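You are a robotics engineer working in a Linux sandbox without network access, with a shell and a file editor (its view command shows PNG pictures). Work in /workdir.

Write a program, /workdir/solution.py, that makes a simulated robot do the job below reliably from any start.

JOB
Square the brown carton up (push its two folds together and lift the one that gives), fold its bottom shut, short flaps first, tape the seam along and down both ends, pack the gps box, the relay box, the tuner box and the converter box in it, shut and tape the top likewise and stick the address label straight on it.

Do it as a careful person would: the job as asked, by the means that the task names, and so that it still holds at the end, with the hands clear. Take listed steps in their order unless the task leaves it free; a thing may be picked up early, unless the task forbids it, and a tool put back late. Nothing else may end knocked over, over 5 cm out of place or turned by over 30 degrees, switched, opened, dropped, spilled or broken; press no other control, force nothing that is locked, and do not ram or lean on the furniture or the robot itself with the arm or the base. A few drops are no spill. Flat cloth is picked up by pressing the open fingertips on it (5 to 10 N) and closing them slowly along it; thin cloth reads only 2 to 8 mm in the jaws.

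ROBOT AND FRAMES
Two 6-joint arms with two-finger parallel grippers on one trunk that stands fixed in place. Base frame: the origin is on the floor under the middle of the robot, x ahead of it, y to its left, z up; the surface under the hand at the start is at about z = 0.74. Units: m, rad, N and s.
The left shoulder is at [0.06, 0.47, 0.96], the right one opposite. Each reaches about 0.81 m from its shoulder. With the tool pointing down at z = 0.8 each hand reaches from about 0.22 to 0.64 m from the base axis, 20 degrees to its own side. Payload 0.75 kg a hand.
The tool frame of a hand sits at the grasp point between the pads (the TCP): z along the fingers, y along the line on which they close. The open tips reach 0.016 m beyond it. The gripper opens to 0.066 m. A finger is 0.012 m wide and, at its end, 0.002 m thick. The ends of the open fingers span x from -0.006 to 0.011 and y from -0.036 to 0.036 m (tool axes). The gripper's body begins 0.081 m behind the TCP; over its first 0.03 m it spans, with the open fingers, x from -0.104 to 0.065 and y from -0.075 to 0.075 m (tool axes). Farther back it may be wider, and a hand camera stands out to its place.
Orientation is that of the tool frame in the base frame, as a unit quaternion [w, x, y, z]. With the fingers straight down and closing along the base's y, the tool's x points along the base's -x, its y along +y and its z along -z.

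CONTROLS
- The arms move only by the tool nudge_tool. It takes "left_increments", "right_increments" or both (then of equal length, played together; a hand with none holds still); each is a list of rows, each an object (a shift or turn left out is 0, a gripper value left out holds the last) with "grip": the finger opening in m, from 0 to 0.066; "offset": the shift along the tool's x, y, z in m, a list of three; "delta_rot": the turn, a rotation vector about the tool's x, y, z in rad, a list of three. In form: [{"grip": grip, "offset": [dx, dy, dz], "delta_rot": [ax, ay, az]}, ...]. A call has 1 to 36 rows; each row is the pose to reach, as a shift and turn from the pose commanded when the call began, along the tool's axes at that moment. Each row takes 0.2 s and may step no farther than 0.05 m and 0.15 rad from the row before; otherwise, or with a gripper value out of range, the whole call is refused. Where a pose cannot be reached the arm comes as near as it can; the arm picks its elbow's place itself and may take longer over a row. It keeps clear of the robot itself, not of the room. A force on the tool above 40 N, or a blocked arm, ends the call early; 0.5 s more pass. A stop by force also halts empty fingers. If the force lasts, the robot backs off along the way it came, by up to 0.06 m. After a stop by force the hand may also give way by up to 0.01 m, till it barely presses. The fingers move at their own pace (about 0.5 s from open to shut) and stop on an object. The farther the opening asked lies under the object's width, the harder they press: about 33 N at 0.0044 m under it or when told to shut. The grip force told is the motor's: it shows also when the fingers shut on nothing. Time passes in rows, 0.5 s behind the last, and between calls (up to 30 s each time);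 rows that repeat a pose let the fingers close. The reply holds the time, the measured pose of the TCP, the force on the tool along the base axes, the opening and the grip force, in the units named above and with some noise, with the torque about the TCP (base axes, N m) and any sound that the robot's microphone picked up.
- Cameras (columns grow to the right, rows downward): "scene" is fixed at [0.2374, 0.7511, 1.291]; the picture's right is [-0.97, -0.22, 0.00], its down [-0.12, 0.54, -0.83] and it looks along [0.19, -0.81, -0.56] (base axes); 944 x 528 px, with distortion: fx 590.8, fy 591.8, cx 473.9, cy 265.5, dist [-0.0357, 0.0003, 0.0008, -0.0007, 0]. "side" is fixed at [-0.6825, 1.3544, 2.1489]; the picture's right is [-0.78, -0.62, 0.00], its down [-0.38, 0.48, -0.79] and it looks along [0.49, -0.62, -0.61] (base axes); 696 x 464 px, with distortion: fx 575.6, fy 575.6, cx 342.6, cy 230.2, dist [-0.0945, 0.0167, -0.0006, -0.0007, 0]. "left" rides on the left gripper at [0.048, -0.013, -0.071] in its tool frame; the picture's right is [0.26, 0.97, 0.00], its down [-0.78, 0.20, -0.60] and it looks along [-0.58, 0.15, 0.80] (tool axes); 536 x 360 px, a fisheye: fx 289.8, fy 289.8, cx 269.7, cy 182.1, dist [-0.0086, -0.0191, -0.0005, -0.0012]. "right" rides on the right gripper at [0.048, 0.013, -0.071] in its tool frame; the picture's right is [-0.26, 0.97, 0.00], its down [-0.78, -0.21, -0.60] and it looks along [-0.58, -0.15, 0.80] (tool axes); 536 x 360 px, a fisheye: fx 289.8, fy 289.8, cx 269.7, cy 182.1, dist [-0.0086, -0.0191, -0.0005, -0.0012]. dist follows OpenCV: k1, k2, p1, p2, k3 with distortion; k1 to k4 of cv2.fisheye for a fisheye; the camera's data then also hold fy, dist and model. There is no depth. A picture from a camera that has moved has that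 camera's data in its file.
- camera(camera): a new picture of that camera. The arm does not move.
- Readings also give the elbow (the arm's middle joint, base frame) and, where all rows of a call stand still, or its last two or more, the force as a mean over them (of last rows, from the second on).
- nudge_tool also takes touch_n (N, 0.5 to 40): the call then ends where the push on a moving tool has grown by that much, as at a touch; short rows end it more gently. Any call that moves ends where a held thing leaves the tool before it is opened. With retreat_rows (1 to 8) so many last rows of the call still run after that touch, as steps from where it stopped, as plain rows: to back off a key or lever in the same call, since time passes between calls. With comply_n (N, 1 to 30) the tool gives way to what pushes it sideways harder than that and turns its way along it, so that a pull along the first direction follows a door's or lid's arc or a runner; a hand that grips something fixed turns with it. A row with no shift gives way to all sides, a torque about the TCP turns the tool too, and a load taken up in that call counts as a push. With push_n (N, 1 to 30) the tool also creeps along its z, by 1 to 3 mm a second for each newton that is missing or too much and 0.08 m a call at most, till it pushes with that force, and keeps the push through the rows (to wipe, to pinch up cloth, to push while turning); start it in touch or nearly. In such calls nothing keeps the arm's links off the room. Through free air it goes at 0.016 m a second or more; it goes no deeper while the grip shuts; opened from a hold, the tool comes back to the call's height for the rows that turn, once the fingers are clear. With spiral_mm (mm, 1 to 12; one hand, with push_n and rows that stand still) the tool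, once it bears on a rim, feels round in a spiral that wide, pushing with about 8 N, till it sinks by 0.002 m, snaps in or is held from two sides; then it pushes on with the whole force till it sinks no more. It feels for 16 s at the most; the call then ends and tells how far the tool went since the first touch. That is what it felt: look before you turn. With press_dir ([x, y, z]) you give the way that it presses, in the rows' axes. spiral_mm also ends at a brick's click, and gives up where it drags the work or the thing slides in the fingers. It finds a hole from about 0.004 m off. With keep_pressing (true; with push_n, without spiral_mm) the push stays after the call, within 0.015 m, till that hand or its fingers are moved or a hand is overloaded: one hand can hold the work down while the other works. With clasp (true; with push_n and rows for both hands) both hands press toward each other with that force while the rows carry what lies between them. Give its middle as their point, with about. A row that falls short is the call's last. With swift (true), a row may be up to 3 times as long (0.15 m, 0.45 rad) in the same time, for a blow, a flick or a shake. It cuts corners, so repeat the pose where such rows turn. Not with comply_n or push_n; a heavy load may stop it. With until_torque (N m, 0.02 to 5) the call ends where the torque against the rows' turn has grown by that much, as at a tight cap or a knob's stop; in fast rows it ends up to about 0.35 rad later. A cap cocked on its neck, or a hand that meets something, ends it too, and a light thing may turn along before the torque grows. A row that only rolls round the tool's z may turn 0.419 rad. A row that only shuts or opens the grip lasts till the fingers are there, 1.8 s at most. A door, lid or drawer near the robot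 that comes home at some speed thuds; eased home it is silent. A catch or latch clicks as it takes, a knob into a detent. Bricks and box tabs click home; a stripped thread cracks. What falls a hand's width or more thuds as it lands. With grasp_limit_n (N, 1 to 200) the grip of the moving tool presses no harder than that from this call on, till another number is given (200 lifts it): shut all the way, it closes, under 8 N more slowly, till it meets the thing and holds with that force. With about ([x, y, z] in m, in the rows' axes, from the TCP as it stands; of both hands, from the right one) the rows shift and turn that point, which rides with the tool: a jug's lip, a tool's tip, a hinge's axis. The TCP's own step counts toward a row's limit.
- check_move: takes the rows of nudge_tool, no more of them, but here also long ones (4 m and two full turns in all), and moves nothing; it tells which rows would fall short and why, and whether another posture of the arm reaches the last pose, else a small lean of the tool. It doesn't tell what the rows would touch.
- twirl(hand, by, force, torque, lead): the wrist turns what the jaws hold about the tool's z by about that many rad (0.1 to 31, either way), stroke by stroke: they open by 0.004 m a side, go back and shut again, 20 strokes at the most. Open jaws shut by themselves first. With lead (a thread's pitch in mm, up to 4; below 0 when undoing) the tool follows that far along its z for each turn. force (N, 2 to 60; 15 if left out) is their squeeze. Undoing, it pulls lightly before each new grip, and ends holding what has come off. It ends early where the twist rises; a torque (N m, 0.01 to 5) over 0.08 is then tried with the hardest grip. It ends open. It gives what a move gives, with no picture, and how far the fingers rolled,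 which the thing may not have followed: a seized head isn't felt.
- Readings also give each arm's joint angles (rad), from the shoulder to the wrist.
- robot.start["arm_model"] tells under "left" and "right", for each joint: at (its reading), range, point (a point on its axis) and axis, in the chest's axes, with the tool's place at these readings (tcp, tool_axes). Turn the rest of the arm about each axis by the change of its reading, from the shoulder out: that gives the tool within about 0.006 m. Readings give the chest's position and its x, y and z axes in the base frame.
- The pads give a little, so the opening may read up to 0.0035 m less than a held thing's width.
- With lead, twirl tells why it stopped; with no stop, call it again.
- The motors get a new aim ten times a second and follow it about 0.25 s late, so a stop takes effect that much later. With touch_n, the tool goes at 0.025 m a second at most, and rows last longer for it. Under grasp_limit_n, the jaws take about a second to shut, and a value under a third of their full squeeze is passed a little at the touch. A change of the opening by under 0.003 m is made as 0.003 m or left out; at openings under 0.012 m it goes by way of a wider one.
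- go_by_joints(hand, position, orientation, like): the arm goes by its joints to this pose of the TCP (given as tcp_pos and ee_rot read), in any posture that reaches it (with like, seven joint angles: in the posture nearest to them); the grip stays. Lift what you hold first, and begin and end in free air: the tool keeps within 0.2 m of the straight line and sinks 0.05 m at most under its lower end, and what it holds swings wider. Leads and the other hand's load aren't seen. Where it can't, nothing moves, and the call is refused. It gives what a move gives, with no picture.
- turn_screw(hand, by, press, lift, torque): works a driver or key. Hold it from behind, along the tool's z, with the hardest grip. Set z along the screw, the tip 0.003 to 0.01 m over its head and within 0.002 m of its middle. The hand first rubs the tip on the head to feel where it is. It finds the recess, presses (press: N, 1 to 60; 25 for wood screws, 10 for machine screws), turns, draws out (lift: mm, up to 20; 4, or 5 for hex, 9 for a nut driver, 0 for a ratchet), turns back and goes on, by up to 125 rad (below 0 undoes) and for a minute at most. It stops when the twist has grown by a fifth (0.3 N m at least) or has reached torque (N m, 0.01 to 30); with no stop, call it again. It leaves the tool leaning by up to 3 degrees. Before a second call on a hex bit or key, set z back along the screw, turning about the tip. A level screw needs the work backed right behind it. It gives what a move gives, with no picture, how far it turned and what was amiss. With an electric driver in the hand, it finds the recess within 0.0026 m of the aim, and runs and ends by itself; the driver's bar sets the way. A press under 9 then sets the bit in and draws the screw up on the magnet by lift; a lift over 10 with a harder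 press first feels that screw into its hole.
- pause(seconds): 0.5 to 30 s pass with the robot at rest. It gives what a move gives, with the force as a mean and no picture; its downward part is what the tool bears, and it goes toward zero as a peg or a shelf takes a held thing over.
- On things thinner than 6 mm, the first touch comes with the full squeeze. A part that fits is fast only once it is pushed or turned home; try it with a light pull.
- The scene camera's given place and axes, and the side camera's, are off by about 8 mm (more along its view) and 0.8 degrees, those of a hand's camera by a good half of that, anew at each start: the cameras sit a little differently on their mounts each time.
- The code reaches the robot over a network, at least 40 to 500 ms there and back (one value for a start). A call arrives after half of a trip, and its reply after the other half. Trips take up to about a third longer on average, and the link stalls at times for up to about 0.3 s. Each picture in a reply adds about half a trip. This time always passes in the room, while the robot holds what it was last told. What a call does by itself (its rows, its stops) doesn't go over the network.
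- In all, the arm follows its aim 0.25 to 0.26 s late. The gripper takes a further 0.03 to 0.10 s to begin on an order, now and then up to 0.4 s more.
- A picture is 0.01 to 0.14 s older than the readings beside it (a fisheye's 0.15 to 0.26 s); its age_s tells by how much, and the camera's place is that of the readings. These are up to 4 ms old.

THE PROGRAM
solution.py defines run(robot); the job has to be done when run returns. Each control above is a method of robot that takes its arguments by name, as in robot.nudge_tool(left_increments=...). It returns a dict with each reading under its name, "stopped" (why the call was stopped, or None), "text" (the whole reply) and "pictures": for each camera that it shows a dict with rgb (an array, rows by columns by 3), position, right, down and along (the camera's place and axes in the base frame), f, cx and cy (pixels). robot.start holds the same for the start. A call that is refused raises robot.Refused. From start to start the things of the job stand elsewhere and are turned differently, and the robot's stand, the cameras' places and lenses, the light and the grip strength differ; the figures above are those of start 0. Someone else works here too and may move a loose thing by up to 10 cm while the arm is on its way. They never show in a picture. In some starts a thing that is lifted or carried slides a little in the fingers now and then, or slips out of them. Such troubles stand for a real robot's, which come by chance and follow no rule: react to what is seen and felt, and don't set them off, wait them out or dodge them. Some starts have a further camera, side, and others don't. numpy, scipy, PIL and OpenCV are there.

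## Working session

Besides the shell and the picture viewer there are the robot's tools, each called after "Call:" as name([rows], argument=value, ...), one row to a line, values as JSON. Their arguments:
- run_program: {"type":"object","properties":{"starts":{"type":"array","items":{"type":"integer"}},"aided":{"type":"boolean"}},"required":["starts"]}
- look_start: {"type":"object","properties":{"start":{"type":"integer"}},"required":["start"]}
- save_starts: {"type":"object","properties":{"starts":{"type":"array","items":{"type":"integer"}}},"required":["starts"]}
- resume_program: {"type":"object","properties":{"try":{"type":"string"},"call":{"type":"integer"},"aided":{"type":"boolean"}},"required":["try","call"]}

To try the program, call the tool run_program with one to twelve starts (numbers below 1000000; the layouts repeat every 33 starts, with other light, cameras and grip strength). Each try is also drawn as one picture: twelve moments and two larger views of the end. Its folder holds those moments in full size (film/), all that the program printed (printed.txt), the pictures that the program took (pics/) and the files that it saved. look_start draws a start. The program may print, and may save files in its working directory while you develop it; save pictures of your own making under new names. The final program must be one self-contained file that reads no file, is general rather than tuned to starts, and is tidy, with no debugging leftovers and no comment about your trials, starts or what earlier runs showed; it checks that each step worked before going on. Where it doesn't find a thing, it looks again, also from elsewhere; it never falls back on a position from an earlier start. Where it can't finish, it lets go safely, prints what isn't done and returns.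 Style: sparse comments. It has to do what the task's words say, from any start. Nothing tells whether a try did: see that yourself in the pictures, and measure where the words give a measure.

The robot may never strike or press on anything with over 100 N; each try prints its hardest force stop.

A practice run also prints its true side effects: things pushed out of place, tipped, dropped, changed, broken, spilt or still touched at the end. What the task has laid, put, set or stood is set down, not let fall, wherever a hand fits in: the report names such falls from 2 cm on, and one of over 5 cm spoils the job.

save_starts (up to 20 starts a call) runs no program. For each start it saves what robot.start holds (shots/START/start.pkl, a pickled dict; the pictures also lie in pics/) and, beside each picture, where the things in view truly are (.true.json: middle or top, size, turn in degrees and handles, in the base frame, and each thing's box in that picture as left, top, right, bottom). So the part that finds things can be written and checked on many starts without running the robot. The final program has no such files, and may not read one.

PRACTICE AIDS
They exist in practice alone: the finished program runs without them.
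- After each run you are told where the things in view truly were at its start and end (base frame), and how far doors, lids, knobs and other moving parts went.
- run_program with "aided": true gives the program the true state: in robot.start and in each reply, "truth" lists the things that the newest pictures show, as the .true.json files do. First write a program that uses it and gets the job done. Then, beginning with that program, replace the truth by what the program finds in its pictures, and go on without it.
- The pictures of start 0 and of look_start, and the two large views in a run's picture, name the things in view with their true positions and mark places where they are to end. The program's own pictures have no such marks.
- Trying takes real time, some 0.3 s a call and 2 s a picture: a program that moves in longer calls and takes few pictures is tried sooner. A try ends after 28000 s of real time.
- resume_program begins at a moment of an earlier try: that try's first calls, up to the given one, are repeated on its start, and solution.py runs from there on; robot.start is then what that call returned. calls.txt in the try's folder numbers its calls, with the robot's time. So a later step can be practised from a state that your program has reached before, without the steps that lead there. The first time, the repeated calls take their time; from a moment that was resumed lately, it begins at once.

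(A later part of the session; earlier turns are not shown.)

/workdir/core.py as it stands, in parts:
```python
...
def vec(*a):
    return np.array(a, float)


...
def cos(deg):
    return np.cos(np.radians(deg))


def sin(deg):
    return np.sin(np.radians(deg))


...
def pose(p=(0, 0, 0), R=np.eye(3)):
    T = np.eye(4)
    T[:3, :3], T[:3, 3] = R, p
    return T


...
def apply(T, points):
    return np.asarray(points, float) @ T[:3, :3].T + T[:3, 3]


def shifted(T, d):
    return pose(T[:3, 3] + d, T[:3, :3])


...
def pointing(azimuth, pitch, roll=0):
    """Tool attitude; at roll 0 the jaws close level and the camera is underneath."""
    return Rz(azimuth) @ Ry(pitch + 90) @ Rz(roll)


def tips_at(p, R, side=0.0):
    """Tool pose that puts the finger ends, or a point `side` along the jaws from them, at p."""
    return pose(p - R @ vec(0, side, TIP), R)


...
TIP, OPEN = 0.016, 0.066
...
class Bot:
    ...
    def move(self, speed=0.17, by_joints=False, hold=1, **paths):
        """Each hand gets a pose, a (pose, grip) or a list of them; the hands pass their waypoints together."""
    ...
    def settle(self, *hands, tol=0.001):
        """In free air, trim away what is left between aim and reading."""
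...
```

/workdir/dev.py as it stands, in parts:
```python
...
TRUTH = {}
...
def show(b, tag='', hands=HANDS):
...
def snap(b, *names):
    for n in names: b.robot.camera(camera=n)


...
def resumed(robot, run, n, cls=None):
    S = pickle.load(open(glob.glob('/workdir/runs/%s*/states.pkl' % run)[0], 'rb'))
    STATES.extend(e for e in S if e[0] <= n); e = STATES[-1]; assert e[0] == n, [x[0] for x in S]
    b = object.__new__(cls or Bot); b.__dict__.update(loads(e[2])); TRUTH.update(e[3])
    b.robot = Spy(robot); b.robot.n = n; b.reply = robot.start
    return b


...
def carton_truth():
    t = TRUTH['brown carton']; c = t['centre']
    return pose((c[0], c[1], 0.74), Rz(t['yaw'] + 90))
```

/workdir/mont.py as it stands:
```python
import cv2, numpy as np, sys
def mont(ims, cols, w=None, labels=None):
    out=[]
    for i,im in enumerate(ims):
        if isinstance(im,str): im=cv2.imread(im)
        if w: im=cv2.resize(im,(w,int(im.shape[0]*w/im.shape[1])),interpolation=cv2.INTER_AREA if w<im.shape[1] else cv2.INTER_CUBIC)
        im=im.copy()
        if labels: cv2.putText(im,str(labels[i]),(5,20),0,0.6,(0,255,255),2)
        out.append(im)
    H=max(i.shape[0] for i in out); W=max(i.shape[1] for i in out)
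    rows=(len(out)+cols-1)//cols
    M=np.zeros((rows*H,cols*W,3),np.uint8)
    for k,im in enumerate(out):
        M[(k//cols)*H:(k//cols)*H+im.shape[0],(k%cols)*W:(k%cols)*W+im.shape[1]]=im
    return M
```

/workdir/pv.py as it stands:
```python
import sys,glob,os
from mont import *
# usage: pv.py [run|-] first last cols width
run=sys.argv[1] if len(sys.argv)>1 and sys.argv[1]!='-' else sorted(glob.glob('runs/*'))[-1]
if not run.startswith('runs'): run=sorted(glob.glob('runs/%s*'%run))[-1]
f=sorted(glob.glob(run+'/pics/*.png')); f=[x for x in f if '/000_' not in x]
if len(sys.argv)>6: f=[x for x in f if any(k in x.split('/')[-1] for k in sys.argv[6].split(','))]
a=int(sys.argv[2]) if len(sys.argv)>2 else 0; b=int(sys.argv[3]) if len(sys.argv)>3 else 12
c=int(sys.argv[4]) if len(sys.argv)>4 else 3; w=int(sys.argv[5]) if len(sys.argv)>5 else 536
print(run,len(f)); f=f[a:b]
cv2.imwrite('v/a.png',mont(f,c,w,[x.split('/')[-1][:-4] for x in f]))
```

View /workdir/v/a.png

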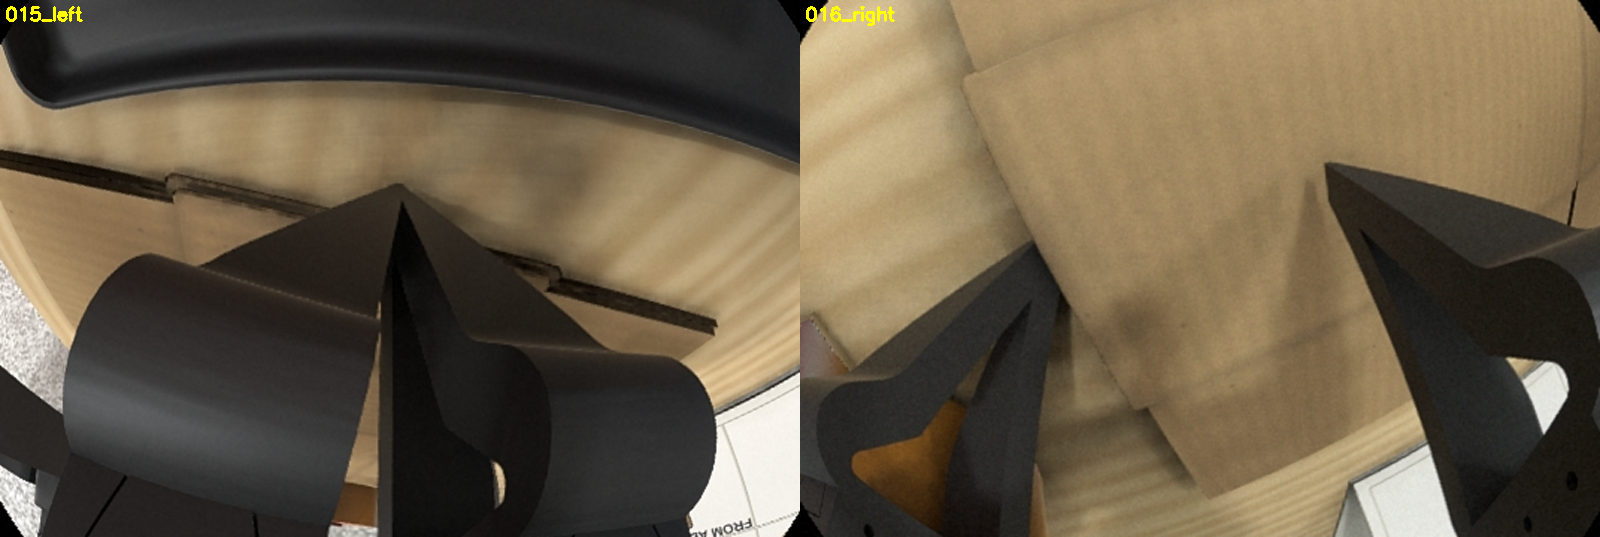

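```bash
cd /workdir; cat > e4.py <<'EOF'
def notch(C, a, pitch, sink=0.008, push=0.0):
    "right hand open, its lower pad on the right fold; C = frame at the front wall's middle"
    fold = vec(0, -0.11 - 0.15 * cos(a) - 0.002 + push, 0.004 + 0.15 * sin(a))
    R = pointing(90, pitch, 90)
    s = 1 if R[1, 1] < 0 else -1
    return C @ tips_at(fold + R[:, 2] * sink, R, s * 0.033)
@safe
def run(robot):
    b = resumed(robot, '029', 8); snap(b, 'scene')
    C = carton_truth()
    def L(y, z, p=72, d=0): return shifted(C, vec(0, -d, 0)) @ tips_at(vec(0, y, z), pointing(-90, p))
    b.move(left=(L(0.122, 0.05), 0), right=(shifted(notch(C, 2, 72, 0.007, -0.010), vec(0, 0, 0.05)), OPEN)); show(b, 'above')
    b.move(left=L(0.122, 0.015), right=shifted(notch(C, 2, 72, 0.007, -0.010), vec(0, 0, 0.012))); show(b, 'low')
    b.move(speed=0.03, left=L(0.122, 0.002), right=notch(C, 2, 72, 0.007, -0.010)); show(b, 'table')
    b.move(speed=0.03, right=notch(C, 2, 72, 0.006, 0.018)); show(b, 'preload')
    for a in (10, 20, 30, 40, 50):
        b.move(speed=0.04, right=notch(C, a, 72, 0.008, 0.018)); show(b, 'arc %d' % a)
    snap(b, 'scene')
EOF
./mk e4.py; python3 dry.py 029 8| grep -v lag; head -12 runs/029*/calls.txt
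```

```text
1 0.8 s go_by_joints
2 1.6 s go_by_joints
3 1.6 s camera
4 5.9 s nudge_tool
5 7.2 s nudge_tool
6 8.6 s nudge_tool
7 10.4 s nudge_tool
8 11.6 s nudge_tool
9 15.4 s nudge_tool
10 16.5 s nudge_tool
11 17.7 s nudge_tool
12 19.1 s nudge_tool
```

Call:
resume_program(try="029_start34", call=8, aided=true)

```text
start 34: the program ran to its end; ended at 28 s after 11 calls; force stops 0; side effects: pc carton right is still touched; pc carton left is still touched; picture: runs/030_start34/film.png
truly, at the start (base frame, m): brown carton middle [0.462, 0.041, 0.742], turned -86.0 degrees; gps box middle [0.508, 0.296, 0.76], turned 106.0 degrees; brown carton inside top [0.418, 0.038, 0.818], turned -86.0 degrees; relay box middle [0.475, 0.381, 0.757], turned 106.0 degrees; tuner box middle [0.39, 0.26, 0.756], turned 106.0 degrees; converter box middle [0.358, 0.347, 0.762], turned 106.0 degrees; address label middle [0.334, -0.519, 0.815], turned -104.0 degrees; brown carton back bottom flap middle [0.385, -0.115, 0.751], turned to 0.0 degrees (shut 90.0, open 0.0); brown carton front bottom flap middle [0.373, 0.034, 0.742], turned to 0.0 degrees (shut 90.0, open 0.0); brown carton left bottom flap middle [0.375, 0.07, 0.748], turned to 0.0 degrees (shut 90.0, open 0.0); brown carton right bottom flap middle [0.392, -0.15, 0.744], turned to -0.0 degrees (shut 90.0, open 0.0); black order tray middle [0.43, 0.321, 0.747], turned 106.0 degrees; brown carton back wall middle [0.474, -0.108, 0.751], turned to 178.0 degrees (shut 90.0, open 0.0); brown carton left wall middle [0.459, 0.076, 0.748], turned to 2.0 degrees (shut 90.0, open 0.0); brown carton left top flap middle [0.544, 0.083, 0.748], turned to 0.0 degrees (shut 90.0, open 0.0);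 brown carton back top flap middle [0.562, -0.101, 0.751], turned to 0.0 degrees (shut 90.0, open 0.0)
truly, at the end (base frame, m): brown carton middle [0.42, 0.074, 0.778], turned -87.0 degrees; gps box middle [0.508, 0.296, 0.76], turned 106.0 degrees; brown carton inside top [0.374, 0.097, 0.85], turned -87.0 degrees; relay box middle [0.475, 0.381, 0.757], turned 106.0 degrees; tuner box middle [0.39, 0.26, 0.756], turned 106.0 degrees; converter box middle [0.358, 0.347, 0.762], turned 106.0 degrees; address label middle [0.334, -0.519, 0.815], turned -104.0 degrees; brown carton left wall middle [0.418, 0.109, 0.772], turned to 2.0 degrees (shut 90.0, open 0.0); brown carton back wall middle [0.427, -0.064, 0.836], turned to 178.0 degrees (shut 90.0, open 0.0); brown carton left bottom flap middle [0.333, 0.105, 0.772], turned to 0.0 degrees (shut 90.0, open 0.0); brown carton left top flap middle [0.503, 0.114, 0.772], turned to 0.0 degrees (shut 90.0, open 0.0); brown carton back bottom flap middle [0.339, -0.069, 0.836], turned to 0.0 degrees (shut 90.0, open 0.0); brown carton back top flap middle [0.516, -0.06, 0.836], turned to 0.0 degrees (shut 90.0, open 0.0); black order tray middle [0.43, 0.321, 0.747], turned 106.0 degrees; brown carton front bottom flap middle [0.331, 0.069, 0.778], turned to 0.1 degrees (shut 90.0, open 0.0); brown carton front top flap middle [0.509, 0.079, 0.778], turned to 0.0 degrees (shut 90.0, open 0.0)
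truly, parts that move: brown carton back bottom flap turns from 90 (shut) to 0 (open) degrees: 0 at the start, 0 to 0 on the way, 0 at the end; brown carton front bottom flap turns from 90 (shut) to 0 (open) degrees: 0 at the start, 0 to 0.1 on the way, 0.1 at the end; brown carton left bottom flap turns from 90 (shut) to 0 (open) degrees: 0 at the start, 0 to 0 on the way, 0 at the end; brown carton right bottom flap turns from 90 (shut) to 0 (open) degrees: -0 at the start, -0 to -0 on the way, 0 at the end; brown carton back wall turns from 90 (shut) to 0 (open) degrees: 178 at the start, 178 to 178 on the way, 178 at the end; brown carton left wall turns from 90 (shut) to 0 (open) degrees: 2 at the start, 2 to 2 on the way, 2 at the end; brown carton left top flap turns from 90 (shut) to 0 (open) degrees: 0 at the start, 0 to 0 on the way, 0 at the end; brown carton back top flap turns from 90 (shut) to 0 (open) degrees: 0 at the start, 0 to 0 on the way, 0 at the end
above [10 t16] l lag[0 0 2] F[ 4 -3 -2] r lag[0 0 3] F[ 4  2 -2] | lw=2 [0.411, 0.049, 0.742] y-89.0 t0
low [11 t17] l lag[-1  0  0] F[ 1 -1  3] r lag[-1 -2 -3] F[1 1 6] | lw=2 [0.411, 0.049, 0.742] y-89.0 t0
table [12 t18] l lag[ 0 -1 -2] F[-6  5 11] r lag[ 0 -2 -1] F[-1  1  3] | lw=2 [0.411, 0.049, 0.742] y-89.0 t0
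preload [13 t20] l lag[ 0 -1 -2] F[-4  4 10] r lag[-3  5  0] F[-4 -5  0] | lw=2 [0.412, 0.062, 0.742] y-89.0 t0
arc 10 [14 t21] l lag[-1  0 -3] F[-5  4 12] r lag[-3  7  5] F[-1 -4 -3] | lw=2 [0.411, 0.062, 0.746] y-89.0 t2
arc 20 [15 t23] l lag[-1 -1 -3] F[-6  4 11] r lag[-6 12  7] F[ 2 -5 -4] | lw=2 [0.413, 0.062, 0.753] y-88.0 t6
arc 30 [16 t24] l lag[-1 -1 -3] F[-4  4 11] r lag[-10  19   6] F[ 0 -7 -2] | lw=2 [0.414, 0.064, 0.76] y-88.0 t10
arc 40 [17 t26] l lag[-3 -3 -3] F[-4  6 13] r lag[-19  27   5] F[  0 -11   0] | lw=2 [0.417, 0.067, 0.767] y-87.0 t13
arc 50 [18 t28] l lag[-6 -8 -2] F[-7  8 16] r lag[-18  24   3] F[ -1 -12   2] | lw=2 [0.42, 0.074, 0.778] y-87.0 t19
```

```bash
cd /workdir; sed -n '/^@safe/,$p' runs/017_start0/solution.py | tail -30; cut -c1-200 runs/017_start0/printed.txt | head -50
```

```text
  l t 7.9 p [0.4105 0.1135 0.7599] err [ 2.5 -0.4  0.7] rerr [-0.2 -0.1  0. ] F [-4.4, 4.4, 4.9] w 0.0
  r t 7.9 p [ 0.4072 -0.2906  0.7594] err [-0.8 -0.7 -0.8] rerr [-0.4  0.1 -0.1] F [-1.5, -0.5, 1.7] w 0.0
  l t 9.2 p [0.4116 0.1102 0.7599] err [3.6 1.3 0.7] rerr [-0.2 -0.1  0.3] F [-3.5, 4.3, 3.5] w 0.0
  r t 9.2 p [ 0.4108 -0.2845  0.7603] err [2.8 0.4 0.1] rerr [ 0.1 -0.3 -0.1] F [-2.7, -1.3, 1.4] w 0.0
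     > kw=178.0 lw=2.0 [([0.408, -0.013, 0.742], -90.0, 0)]
  l t 10.6 p [0.4122 0.1067 0.76  ] err [4.2 2.8 0.8] rerr [0.1 0.  0.1] F [-2.9, 3.9, 1.5] w 0.0
  r t 10.6 p [ 0.4109 -0.2806  0.7603] err [ 2.9 -0.7  0.1] rerr [ 0.1 -0.1 -0.3] F [-3.8, -2.6, 2.3] w 0.0
     > kw=178.0 lw=2.0 [([0.408, -0.011, 0.742], -90.0, 0)]
  l t 11.9 p [0.4143 0.1057 0.7599] err [6.3 6.8 0.7] rerr [ 0.3 -0.1  0.6] F [-3.3, 6.8, 5.0] w 0.0
  r t 11.9 p [ 0.412 -0.281  0.76 ] err [ 4.  -6.1 -0.2] rerr [-0.1 -0.  -0.7] F [-2.2, -4.7, 1.8] w 0.0
     > kw=178.0 lw=2.0 [([0.408, -0.012, 0.742], -90.0, 0)]
  r t 13.4 p [ 0.4124 -0.2804  0.7694] err [ 4.4 -5.5 -2.8] rerr [-0.2  0.  -0.6] F [1.4, -2.9, -3.2] w 0.0
     > kw=178.0 lw=2.0 [([0.408, -0.012, 0.744], -90.0, 1)]
  r t 15.2 p [ 0.4114 -0.2796  0.781 ] err [ 3.4 -5.7 -3.2] rerr [-0.2  0.2 -0.5] F [-0.7, -3.9, -3.9] w 0.0
     > kw=178.0 lw=2.0 [([0.408, -0.012, 0.748], -90.0, 3)]
  r t 16.9 p [ 0.4122 -0.2784  0.7933] err [ 4.2 -6.5 -2.9] rerr [-0.3  0.1 -0.6] F [-0.3, -2.6, -3.3] w 0.0
     > kw=178.0 lw=2.0 [([0.408, -0.012, 0.751], -90.0, 5)]
  r t 18.6 p [ 0.4117 -0.2767  0.8053] err [ 3.7 -7.8 -2.9] rerr [-0.4  0.2 -0.6] F [0.4, -2.9, -2.9] w 0.0
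     > kw=178.0 lw=2.0 [([0.408, -0.012, 0.755], -90.0, 7)]
  r t 20.4 p [ 0.4124 -0.2744  0.8185] err [ 4.4 -9.5 -1.7] rerr [-0.4  0.1 -0.8] F [-1.1, -5.0, -3.6] w 0.0
     > kw=178.0 lw=2.0 [([0.408, -0.011, 0.759], -90.0, 9)]
  r t 22.2 p [ 0.4146 -0.2718  0.8296] err [  6.6 -11.9  -2.6] rerr [-0.5 -0.1 -1.2] F [-0.7, -6.7, -1.9] w 0.0
     > kw=178.0 lw=2.0 [([0.408, -0.011, 0.762], -90.0, 11)]
  r t 24.9 p [ 0.4187 -0.2686  0.8406] err [ 10.7 -18.7  -1.6] rerr [-0.8 -0.1 -2. ] F [1.2, -9.7, -1.7] w 0.0
     > kw=178.0 lw=2.0 rw=2.0 [([0.408, -0.01, 0.765], -90.0, 12)]
  r t 26.6 p [ 0.4209 -0.2653  0.8499] err [ 12.9 -25.4  -2.3] rerr [-1.2 -0.1 -2.6] F [-0.2, -10.4, -0.2] w 0.0
     > kw=178.0 lw=2.0 rw=2.0 [([0.409, -0.009, 0.768], -90.0, 14)]
  r t 28.4 p [ 0.4249 -0.2601  0.8605] err [ 16.9 -30.2  -1.7] rerr [-1.3 -0.4 -3.1] F [-0.1, -13.4, 0.7] w 0.0
     > kw=171.2 lw=8.8 rw=8.8 [([0.412, -0.009, 0.766], -89.0, 13)]
  r t 30.1 p [ 0.4127 -0.2275  0.8708] err [ 4.7 -7.6 -1.4] rerr [-0.6 -0.1 -0.7] F [-0.3, -3.8, -2.6] w 0.0
     > kw=132.2 lw=47.8 rw=47.8 [([0.409, -0.013, 0.743], -90.0, 1)]
  r t 31.8 p [ 0.4114 -0.2177  0.8799] err [ 3.4 -7.8 -2.3] rerr [-0.6  0.1 -0.6] F [0.5, -3.1, -1.9] w 0.0
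     > kw=127.6 lw=52.4 rw=52.4 [([0.409, -0.013, 0.744], -90.0, 1)]
```

```bash
cd /workdir; cat > e4.py <<'EOF'
def fold(a, push=0.0): return vec(0, -0.11 - 0.15 * cos(a) + push, 0.004 + 0.15 * sin(a))
def wedge(C, a, pitch, sink=0.007, push=0.0):
    R = pointing(90, pitch, 90)
    return C @ tips_at(fold(a, push) + R[:, 2] * sink - vec(0, 0.002 + sink * 0.32, 0), R)
@safe
def run(robot):
    b = resumed(robot, '029', 8); snap(b, 'scene')
    C = carton_truth()
    def L(y, z, p=64, d=0): return shifted(C, vec(0, -d, 0)) @ tips_at(vec(0, y, z), pointing(-90, p, -90))
    b.move(left=(L(0.120, 0.05), 0), right=(shifted(wedge(C, 2, 85, 0.006, -0.010), vec(0, 0, 0.05)), 0)); show(b, 'above')
    b.move(left=L(0.120, 0.015), right=shifted(wedge(C, 2, 85, 0.006, -0.010), vec(0, 0, 0.012))); show(b, 'low')
    b.move(speed=0.03, left=L(0.120, -0.002), right=wedge(C, 2, 85, 0.006, -0.010)); show(b, 'table')
    b.move(speed=0.03, right=wedge(C, 2, 85, 0.006, 0.018)); show(b, 'preload')
    snap(b, 'left', 'right')
    for a, p in ((8, 18), (14, 18), (14, 24), (20, 26), (30, 26), (40, 22), (50, 18)):
        b.move(speed=0.04, right=wedge(C, a, 85 - 0.3 * max(0, a - 20), 0.006, p / 1000)); show(b, 'arc %d %d' % (a, p))
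    snap(b, 'scene')
EOF
./mk e4.py; python3 dry.py 029 8| grep -v lag
```

```text
(no output)
```

Call:
resume_program(try="029_start34", call=8, aided=true)

```text
start 34: the program ran to its end; ended at 29 s after 15 calls; force stops 0; side effects: pc carton right is still touched; pc carton left is still touched; picture: runs/031_start34/film.png
truly, at the start (base frame, m): brown carton middle [0.462, 0.041, 0.742], turned -86.0 degrees; gps box middle [0.508, 0.296, 0.76], turned 106.0 degrees; brown carton inside top [0.418, 0.038, 0.818], turned -86.0 degrees; relay box middle [0.475, 0.381, 0.757], turned 106.0 degrees; tuner box middle [0.39, 0.26, 0.756], turned 106.0 degrees; converter box middle [0.358, 0.347, 0.762], turned 106.0 degrees; address label middle [0.334, -0.519, 0.815], turned -104.0 degrees; brown carton back bottom flap middle [0.385, -0.115, 0.751], turned to 0.0 degrees (shut 90.0, open 0.0); brown carton front bottom flap middle [0.373, 0.034, 0.742], turned to 0.0 degrees (shut 90.0, open 0.0); brown carton left bottom flap middle [0.375, 0.07, 0.748], turned to 0.0 degrees (shut 90.0, open 0.0); brown carton right bottom flap middle [0.392, -0.15, 0.744], turned to -0.0 degrees (shut 90.0, open 0.0); black order tray middle [0.43, 0.321, 0.747], turned 106.0 degrees; brown carton back wall middle [0.474, -0.108, 0.751], turned to 178.0 degrees (shut 90.0, open 0.0); brown carton left wall middle [0.459, 0.076, 0.748], turned to 2.0 degrees (shut 90.0, open 0.0); brown carton left top flap middle [0.544, 0.083, 0.748], turned to 0.0 degrees (shut 90.0, open 0.0); brown carton back top flap middle [0.562, -0.101, 0.751], turned to 0.0 degrees (shut 90.0, open 0.0)
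truly, at the end (base frame, m): brown carton middle [0.419, 0.066, 0.775], turned -85.0 degrees; gps box middle [0.508, 0.296, 0.76], turned 106.0 degrees; brown carton inside top [0.375, 0.084, 0.849], turned -85.0 degrees; relay box middle [0.475, 0.381, 0.757], turned 106.0 degrees; tuner box middle [0.39, 0.26, 0.756], turned 106.0 degrees; converter box middle [0.358, 0.347, 0.762], turned 106.0 degrees; address label middle [0.334, -0.519, 0.815], turned -104.0 degrees; brown carton left wall middle [0.416, 0.101, 0.771], turned to 2.0 degrees (shut 90.0, open 0.0); brown carton right wall middle [0.435, -0.111, 0.829], turned to 2.0 degrees (shut 90.0, open 0.0); brown carton left bottom flap middle [0.332, 0.094, 0.773], turned to 0.0 degrees (shut 90.0, open 0.0); brown carton right bottom flap middle [0.351, -0.117, 0.831], turned to 0.0 degrees (shut 90.0, open 0.0); brown carton left top flap middle [0.501, 0.108, 0.769], turned to 0.0 degrees (shut 90.0, open 0.0); brown carton back wall middle [0.432, -0.075, 0.825], turned to 178.0 degrees (shut 90.0, open 0.0); brown carton front bottom flap middle [0.331, 0.059, 0.777], turned to 0.1 degrees (shut 90.0, open 0.0); black order tray middle [0.43, 0.321, 0.747], turned 106.0 degrees; brown carton back bottom flap middle [0.344, -0.082, 0.827], turned to 0.0 degrees (shut 90.0, open 0.0)
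truly, parts that move: brown carton back bottom flap turns from 90 (shut) to 0 (open) degrees: 0 at the start, 0 to 0 on the way, 0 at the end; brown carton front bottom flap turns from 90 (shut) to 0 (open) degrees: 0 at the start, 0 to 0.1 on the way, 0.1 at the end; brown carton left bottom flap turns from 90 (shut) to 0 (open) degrees: 0 at the start, 0 to 0 on the way, 0 at the end; brown carton right bottom flap turns from 90 (shut) to 0 (open) degrees: -0 at the start, -0 to -0 on the way, 0 at the end; brown carton back wall turns from 90 (shut) to 0 (open) degrees: 178 at the start, 178 to 178 on the way, 178 at the end; brown carton left wall turns from 90 (shut) to 0 (open) degrees: 2 at the start, 2 to 2 on the way, 2 at the end; brown carton left top flap turns from 90 (shut) to 0 (open) degrees: 0 at the start, 0 to 0 on the way, 0 at the end; brown carton back top flap turns from 90 (shut) to 0 (open) degrees: 0 at the start, 0 to 0 on the way, 0 at the end
above [10 t16] l lag[0 0 3] F[ 4 -3 -2] r lag[0 0 3] F[ 4  2 -2] | lw=2 [0.411, 0.049, 0.742] y-89.0 t0
low [11 t17] l lag[-1  1 -1] F[ 1 -1  3] r lag[0 0 1] F[2 0 2] | lw=2 [0.411, 0.049, 0.742] y-89.0 t0
table [12 t18] l lag[ 0  0 -5] F[-8  8 14] r lag[-1  0  0] F[0 0 2] | lw=2 [0.411, 0.049, 0.742] y-89.0 t0
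preload [13 t20] l lag[-1 -1 -5] F[-8  8 15] r lag[-3  6  1] F[-3 -6  1] | lw=2 [0.412, 0.062, 0.743] y-89.0 t1
arc 8 18 [16 t21] l lag[-1  0 -5] F[-9  9 16] r lag[-2  7  5] F[ 0 -4 -3] | lw=2 [0.412, 0.062, 0.746] y-89.0 t1
arc 14 18 [17 t22] l lag[-1 -1 -4] F[-8  8 16] r lag[-4  9  4] F[ 0 -4 -3] | lw=2 [0.412, 0.062, 0.751] y-89.0 t4
arc 14 24 [18 t23] l lag[-1 -1 -4] F[-9  9 17] r lag[-7 15  2] F[ -3 -10   2] | lw=2 [0.413, 0.062, 0.752] y-88.0 t4
arc 20 26 [19 t25] l lag[-1 -1 -4] F[-8  7 14] r lag[-9 19  6] F[ 1 -8 -2] | lw=2 [0.414, 0.062, 0.755] y-88.0 t6
arc 30 26 [20 t26] l lag[-1 -1 -4] F[-8  8 16] r lag[-14  27   6] F[  0 -14  -1] | lw=2 [0.415, 0.063, 0.762] y-87.0 t9
arc 40 22 [21 t28] l lag[-1 -1 -4] F[-9  8 16] r lag[-19  32   4] F[ -1 -15   0] | lw=2 [0.417, 0.064, 0.769] y-86.0 t13
arc 50 18 [22 t29] l lag[-1 -1 -4] F[-10   8  16] r lag[-27  41   4] F[  0 -18   2] | lw=2 [0.419, 0.066, 0.775] y-85.0 t16
```

```bash
cd /workdir; python3 pv.py - 1 3 2 900
```

```text
runs/031_start34 4
```

View /workdir/v/a.png

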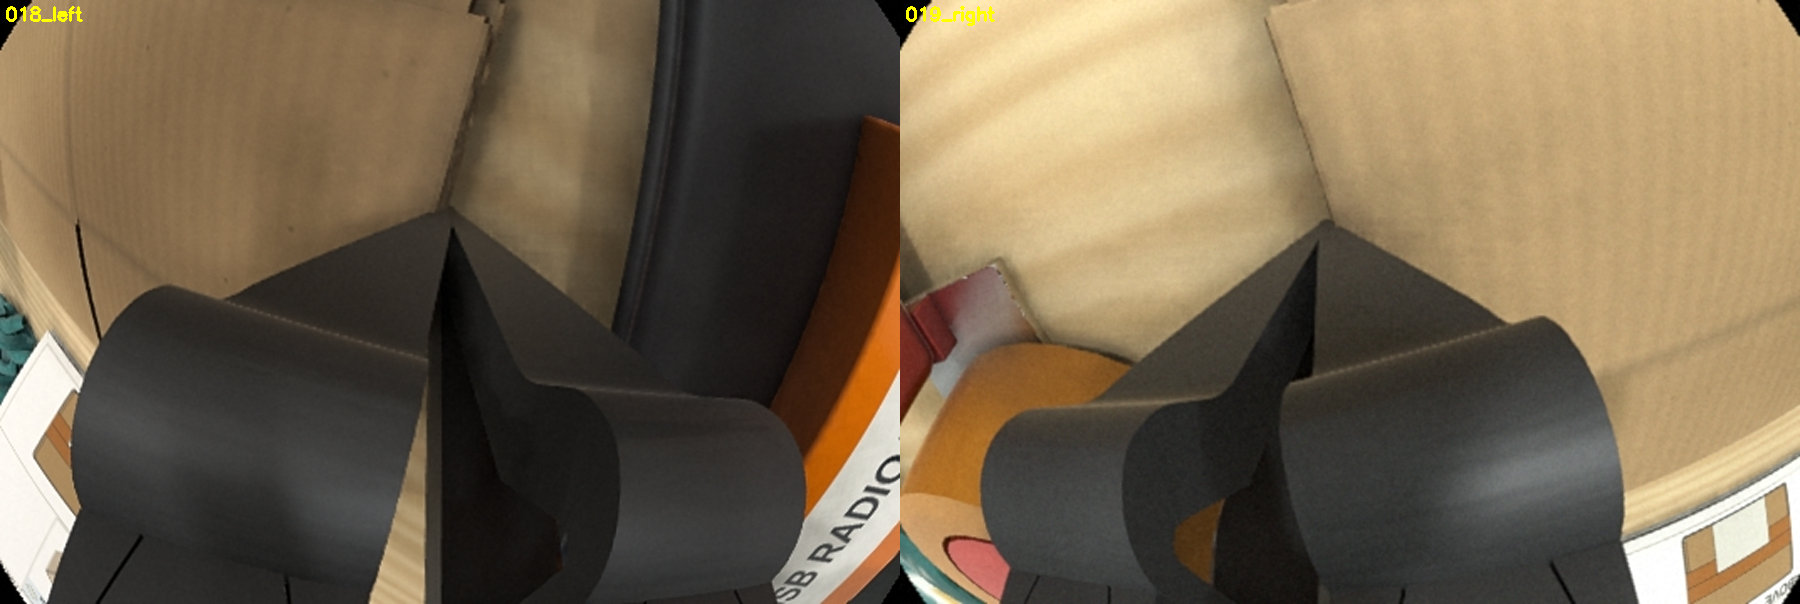

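```bash
cd /workdir; cat > e4.py <<'EOF'
def fold(a, push=0.0): return vec(0, -0.11 - 0.15 * cos(a) + push, 0.0035 + 0.15 * sin(a))
def edge(p, R, x=-0.006): return pose(p - R @ vec(x, 0, TIP), R)
@safe
def run(robot):
    b = resumed(robot, '029', 8); snap(b, 'scene')
    C = carton_truth()
    RR = pointing(90, 80)
    def L(y, z, p=72): return C @ edge(vec(0, y, z), pointing(-90, p))
    def Rt(p): return C @ edge(p, RR)
    b.move(left=(L(0.118, 0.05), 0), right=(Rt(vec(0, -0.27, 0.05)), 0)); show(b, 'above')
    b.move(left=L(0.118, 0.015), right=Rt(vec(0, -0.27, 0.015))); show(b, 'low')
    b.move(speed=0.03, left=L(0.118, 0.001), right=Rt(vec(0, -0.27, 0.000))); show(b, 'table')
    zl = apply(b.left.at, (-0.006, 0, TIP))[2]; zr = apply(b.right.at, (-0.006, 0, TIP))[2]; print(zl, zr)
    dz = zr - 0.74 - 0.012 * cos(80)
    for e in (0.0,):
        o = vec(0, 0, dz + e)
        b.move(speed=0.03, right=Rt(fold(2, -0.008) + o)); b.settle('right', tol=0.0005); show(b, 'hover')
        b.move(speed=0.03, right=Rt(fold(2, 0.016) + o)); show(b, 'preload'); print(apply(b.right.at, (-0.006, 0, TIP))[2] - dz)
        for a, p in ((10, 16), (20, 14), (20, 18), (20, 22), (25, 22), (30, 22), (35, 22), (40, 22), (45, 20)):
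            b.move(speed=0.04, right=Rt(fold(a, p / 1000) + o)); show(b, 'arc %d %d' % (a, p))
            if TRUTH['brown carton left wall']['now'] > 10: break
    snap(b, 'right')
EOF
./mk e4.py; python3 dry.py 029 8| grep -v lag
```

```text
0.7356593320620474 0.7344071460484326
0.749504226958679
```

Call:
resume_program(try="029_start34", call=8, aided=true)

```text
start 34: the program ran to its end; ended at 31 s after 18 calls; force stops 0; side effects: none; picture: runs/032_start34/film.png
truly, at the start (base frame, m): brown carton middle [0.462, 0.041, 0.742], turned -86.0 degrees; gps box middle [0.508, 0.296, 0.76], turned 106.0 degrees; brown carton inside top [0.418, 0.038, 0.818], turned -86.0 degrees; relay box middle [0.475, 0.381, 0.757], turned 106.0 degrees; tuner box middle [0.39, 0.26, 0.756], turned 106.0 degrees; converter box middle [0.358, 0.347, 0.762], turned 106.0 degrees; address label middle [0.334, -0.519, 0.815], turned -104.0 degrees; brown carton back bottom flap middle [0.385, -0.115, 0.751], turned to 0.0 degrees (shut 90.0, open 0.0); brown carton front bottom flap middle [0.373, 0.034, 0.742], turned to 0.0 degrees (shut 90.0, open 0.0); brown carton left bottom flap middle [0.375, 0.07, 0.748], turned to 0.0 degrees (shut 90.0, open 0.0); brown carton right bottom flap middle [0.392, -0.15, 0.744], turned to -0.0 degrees (shut 90.0, open 0.0); black order tray middle [0.43, 0.321, 0.747], turned 106.0 degrees; brown carton back wall middle [0.474, -0.108, 0.751], turned to 178.0 degrees (shut 90.0, open 0.0); brown carton left wall middle [0.459, 0.076, 0.748], turned to 2.0 degrees (shut 90.0, open 0.0); brown carton left top flap middle [0.544, 0.083, 0.748], turned to 0.0 degrees (shut 90.0, open 0.0); brown carton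 back top flap middle [0.562, -0.101, 0.751], turned to 0.0 degrees (shut 90.0, open 0.0)
truly, at the end (base frame, m): brown carton middle [0.411, 0.05, 0.742], turned -89.0 degrees; gps box middle [0.508, 0.296, 0.76], turned 106.0 degrees; brown carton inside top [0.366, 0.049, 0.818], turned -89.0 degrees; relay box middle [0.475, 0.381, 0.757], turned 106.0 degrees; tuner box middle [0.39, 0.26, 0.756], turned 106.0 degrees; converter box middle [0.358, 0.347, 0.762], turned 106.0 degrees; address label middle [0.334, -0.519, 0.815], turned -104.0 degrees; brown carton left wall middle [0.41, 0.085, 0.748], turned to 2.0 degrees (shut 90.0, open 0.0); brown carton right wall middle [0.415, -0.135, 0.744], turned to 2.0 degrees (shut 90.0, open 0.0); brown carton back wall middle [0.414, -0.1, 0.751], turned to 178.0 degrees (shut 90.0, open 0.0); brown carton left bottom flap middle [0.325, 0.083, 0.748], turned to 0.0 degrees (shut 90.0, open 0.0); brown carton left top flap middle [0.495, 0.087, 0.748], turned to 0.0 degrees (shut 90.0, open 0.0); black order tray middle [0.43, 0.321, 0.747], turned 106.0 degrees; brown carton right bottom flap middle [0.33, -0.137, 0.744], turned to 0.0 degrees (shut 90.0, open 0.0); brown carton right top flap middle [0.5, -0.133, 0.744], turned to -0.0 degrees (shut 90.0, open 0.0); brown carton back bottom flap middle [0.325, -0.102, 0.751], turned to 0.0 degrees (shut 90.0, open 0.0)
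truly, parts that move: brown carton back bottom flap turns from 90 (shut) to 0 (open) degrees: 0 at the start, 0 to 0 on the way, 0 at the end; brown carton front bottom flap turns from 90 (shut) to 0 (open) degrees: 0 at the start, 0 to 0.1 on the way, 0.1 at the end; brown carton left bottom flap turns from 90 (shut) to 0 (open) degrees: 0 at the start, 0 to 0 on the way, 0 at the end; brown carton right bottom flap turns from 90 (shut) to 0 (open) degrees: -0 at the start, -0 to -0 on the way, 0 at the end; brown carton back wall turns from 90 (shut) to 0 (open) degrees: 178 at the start, 178 to 178 on the way, 178 at the end; brown carton left wall turns from 90 (shut) to 0 (open) degrees: 2 at the start, 2 to 2 on the way, 2 at the end; brown carton left top flap turns from 90 (shut) to 0 (open) degrees: 0 at the start, 0 to 0 on the way, 0 at the end; brown carton back top flap turns from 90 (shut) to 0 (open) degrees: 0 at the start, 0 to 0 on the way, 0 at the end
above [10 t13] l lag[-1 -2  2] F[ 4 -3 -1] r lag[1 0 2] F[ 4  2 -2] | lw=2 [0.411, 0.049, 0.742] y-89.0 t0
low [11 t14] l lag[ 0 -2  2] F[-1  0  2] r lag[0 0 0] F[2 0 2] | lw=2 [0.411, 0.049, 0.742] y-89.0 t0
table [12 t16] l lag[ 1 -3 -5] F[-11  10  21] r lag[ 0 -4 -5] F[-2  2  8] | lw=2 [0.411, 0.049, 0.742] y-89.0 t0
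0.7457714458501329 0.7445971784532784
hover [15 t19] l lag[ 0 -3 -6] F[-11  10  23] r lag[-2 -1 -1] F[ 2  1 -2] | lw=2 [0.411, 0.049, 0.742] y-89.0 t0
preload [16 t20] l lag[ 0 -3 -6] F[-12  11  22] r lag[-4  0 -4] F[-3 -2  1] | lw=2 [0.411, 0.05, 0.742] y-89.0 t0
0.7527017434245845
arc 10 16 [17 t22] l lag[ 0 -3 -6] F[-13  11  22] r lag[-3 -1  0] F[-1 -1 -2] | lw=2 [0.411, 0.05, 0.742] y-89.0 t0
arc 20 14 [18 t23] l lag[ 0 -3 -6] F[-12  11  23] r lag[-2  0  0] F[ 0 -1 -2] | lw=2 [0.411, 0.05, 0.742] y-89.0 t0
arc 20 18 [19 t24] l lag[ 0 -3 -6] F[-12  11  22] r lag[-3 -1 -4] F[-3 -1 -1] | lw=2 [0.411, 0.05, 0.742] y-89.0 t0
arc 20 22 [20 t25] l lag[ 0 -3 -6] F[-11  11  23] r lag[-3 -1 -4] F[-3 -2  1] | lw=2 [0.411, 0.05, 0.742] y-89.0 t0
arc 25 22 [21 t26] l lag[ 0 -3 -6] F[-11  10  23] r lag[-2  0 -1] F[ 0  0 -3] | lw=2 [0.411, 0.05, 0.742] y-89.0 t0
arc 30 22 [22 t28] l lag[ 0 -3 -6] F[-11  10  23] r lag[-2  0  0] F[ 0  0 -2] | lw=2 [0.411, 0.05, 0.742] y-89.0 t0
arc 35 22 [23 t29] l lag[ 0 -3 -6] F[-12   9  22] r lag[-2  0  1] F[ 0  0 -2] | lw=2 [0.411, 0.05, 0.742] y-89.0 t0
arc 40 22 [24 t30] l lag[ 0 -3 -6] F[-12  10  24] r lag[-2 -1  1] F[ 0  0 -3] | lw=2 [0.411, 0.05, 0.742] y-89.0 t0
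arc 45 20 [25 t31] l lag[ 0 -3 -6] F[-12  10  22] r lag[-2  0  1] F[ 0  0 -3] | lw=2 [0.411, 0.05, 0.742] y-89.0 t0
```

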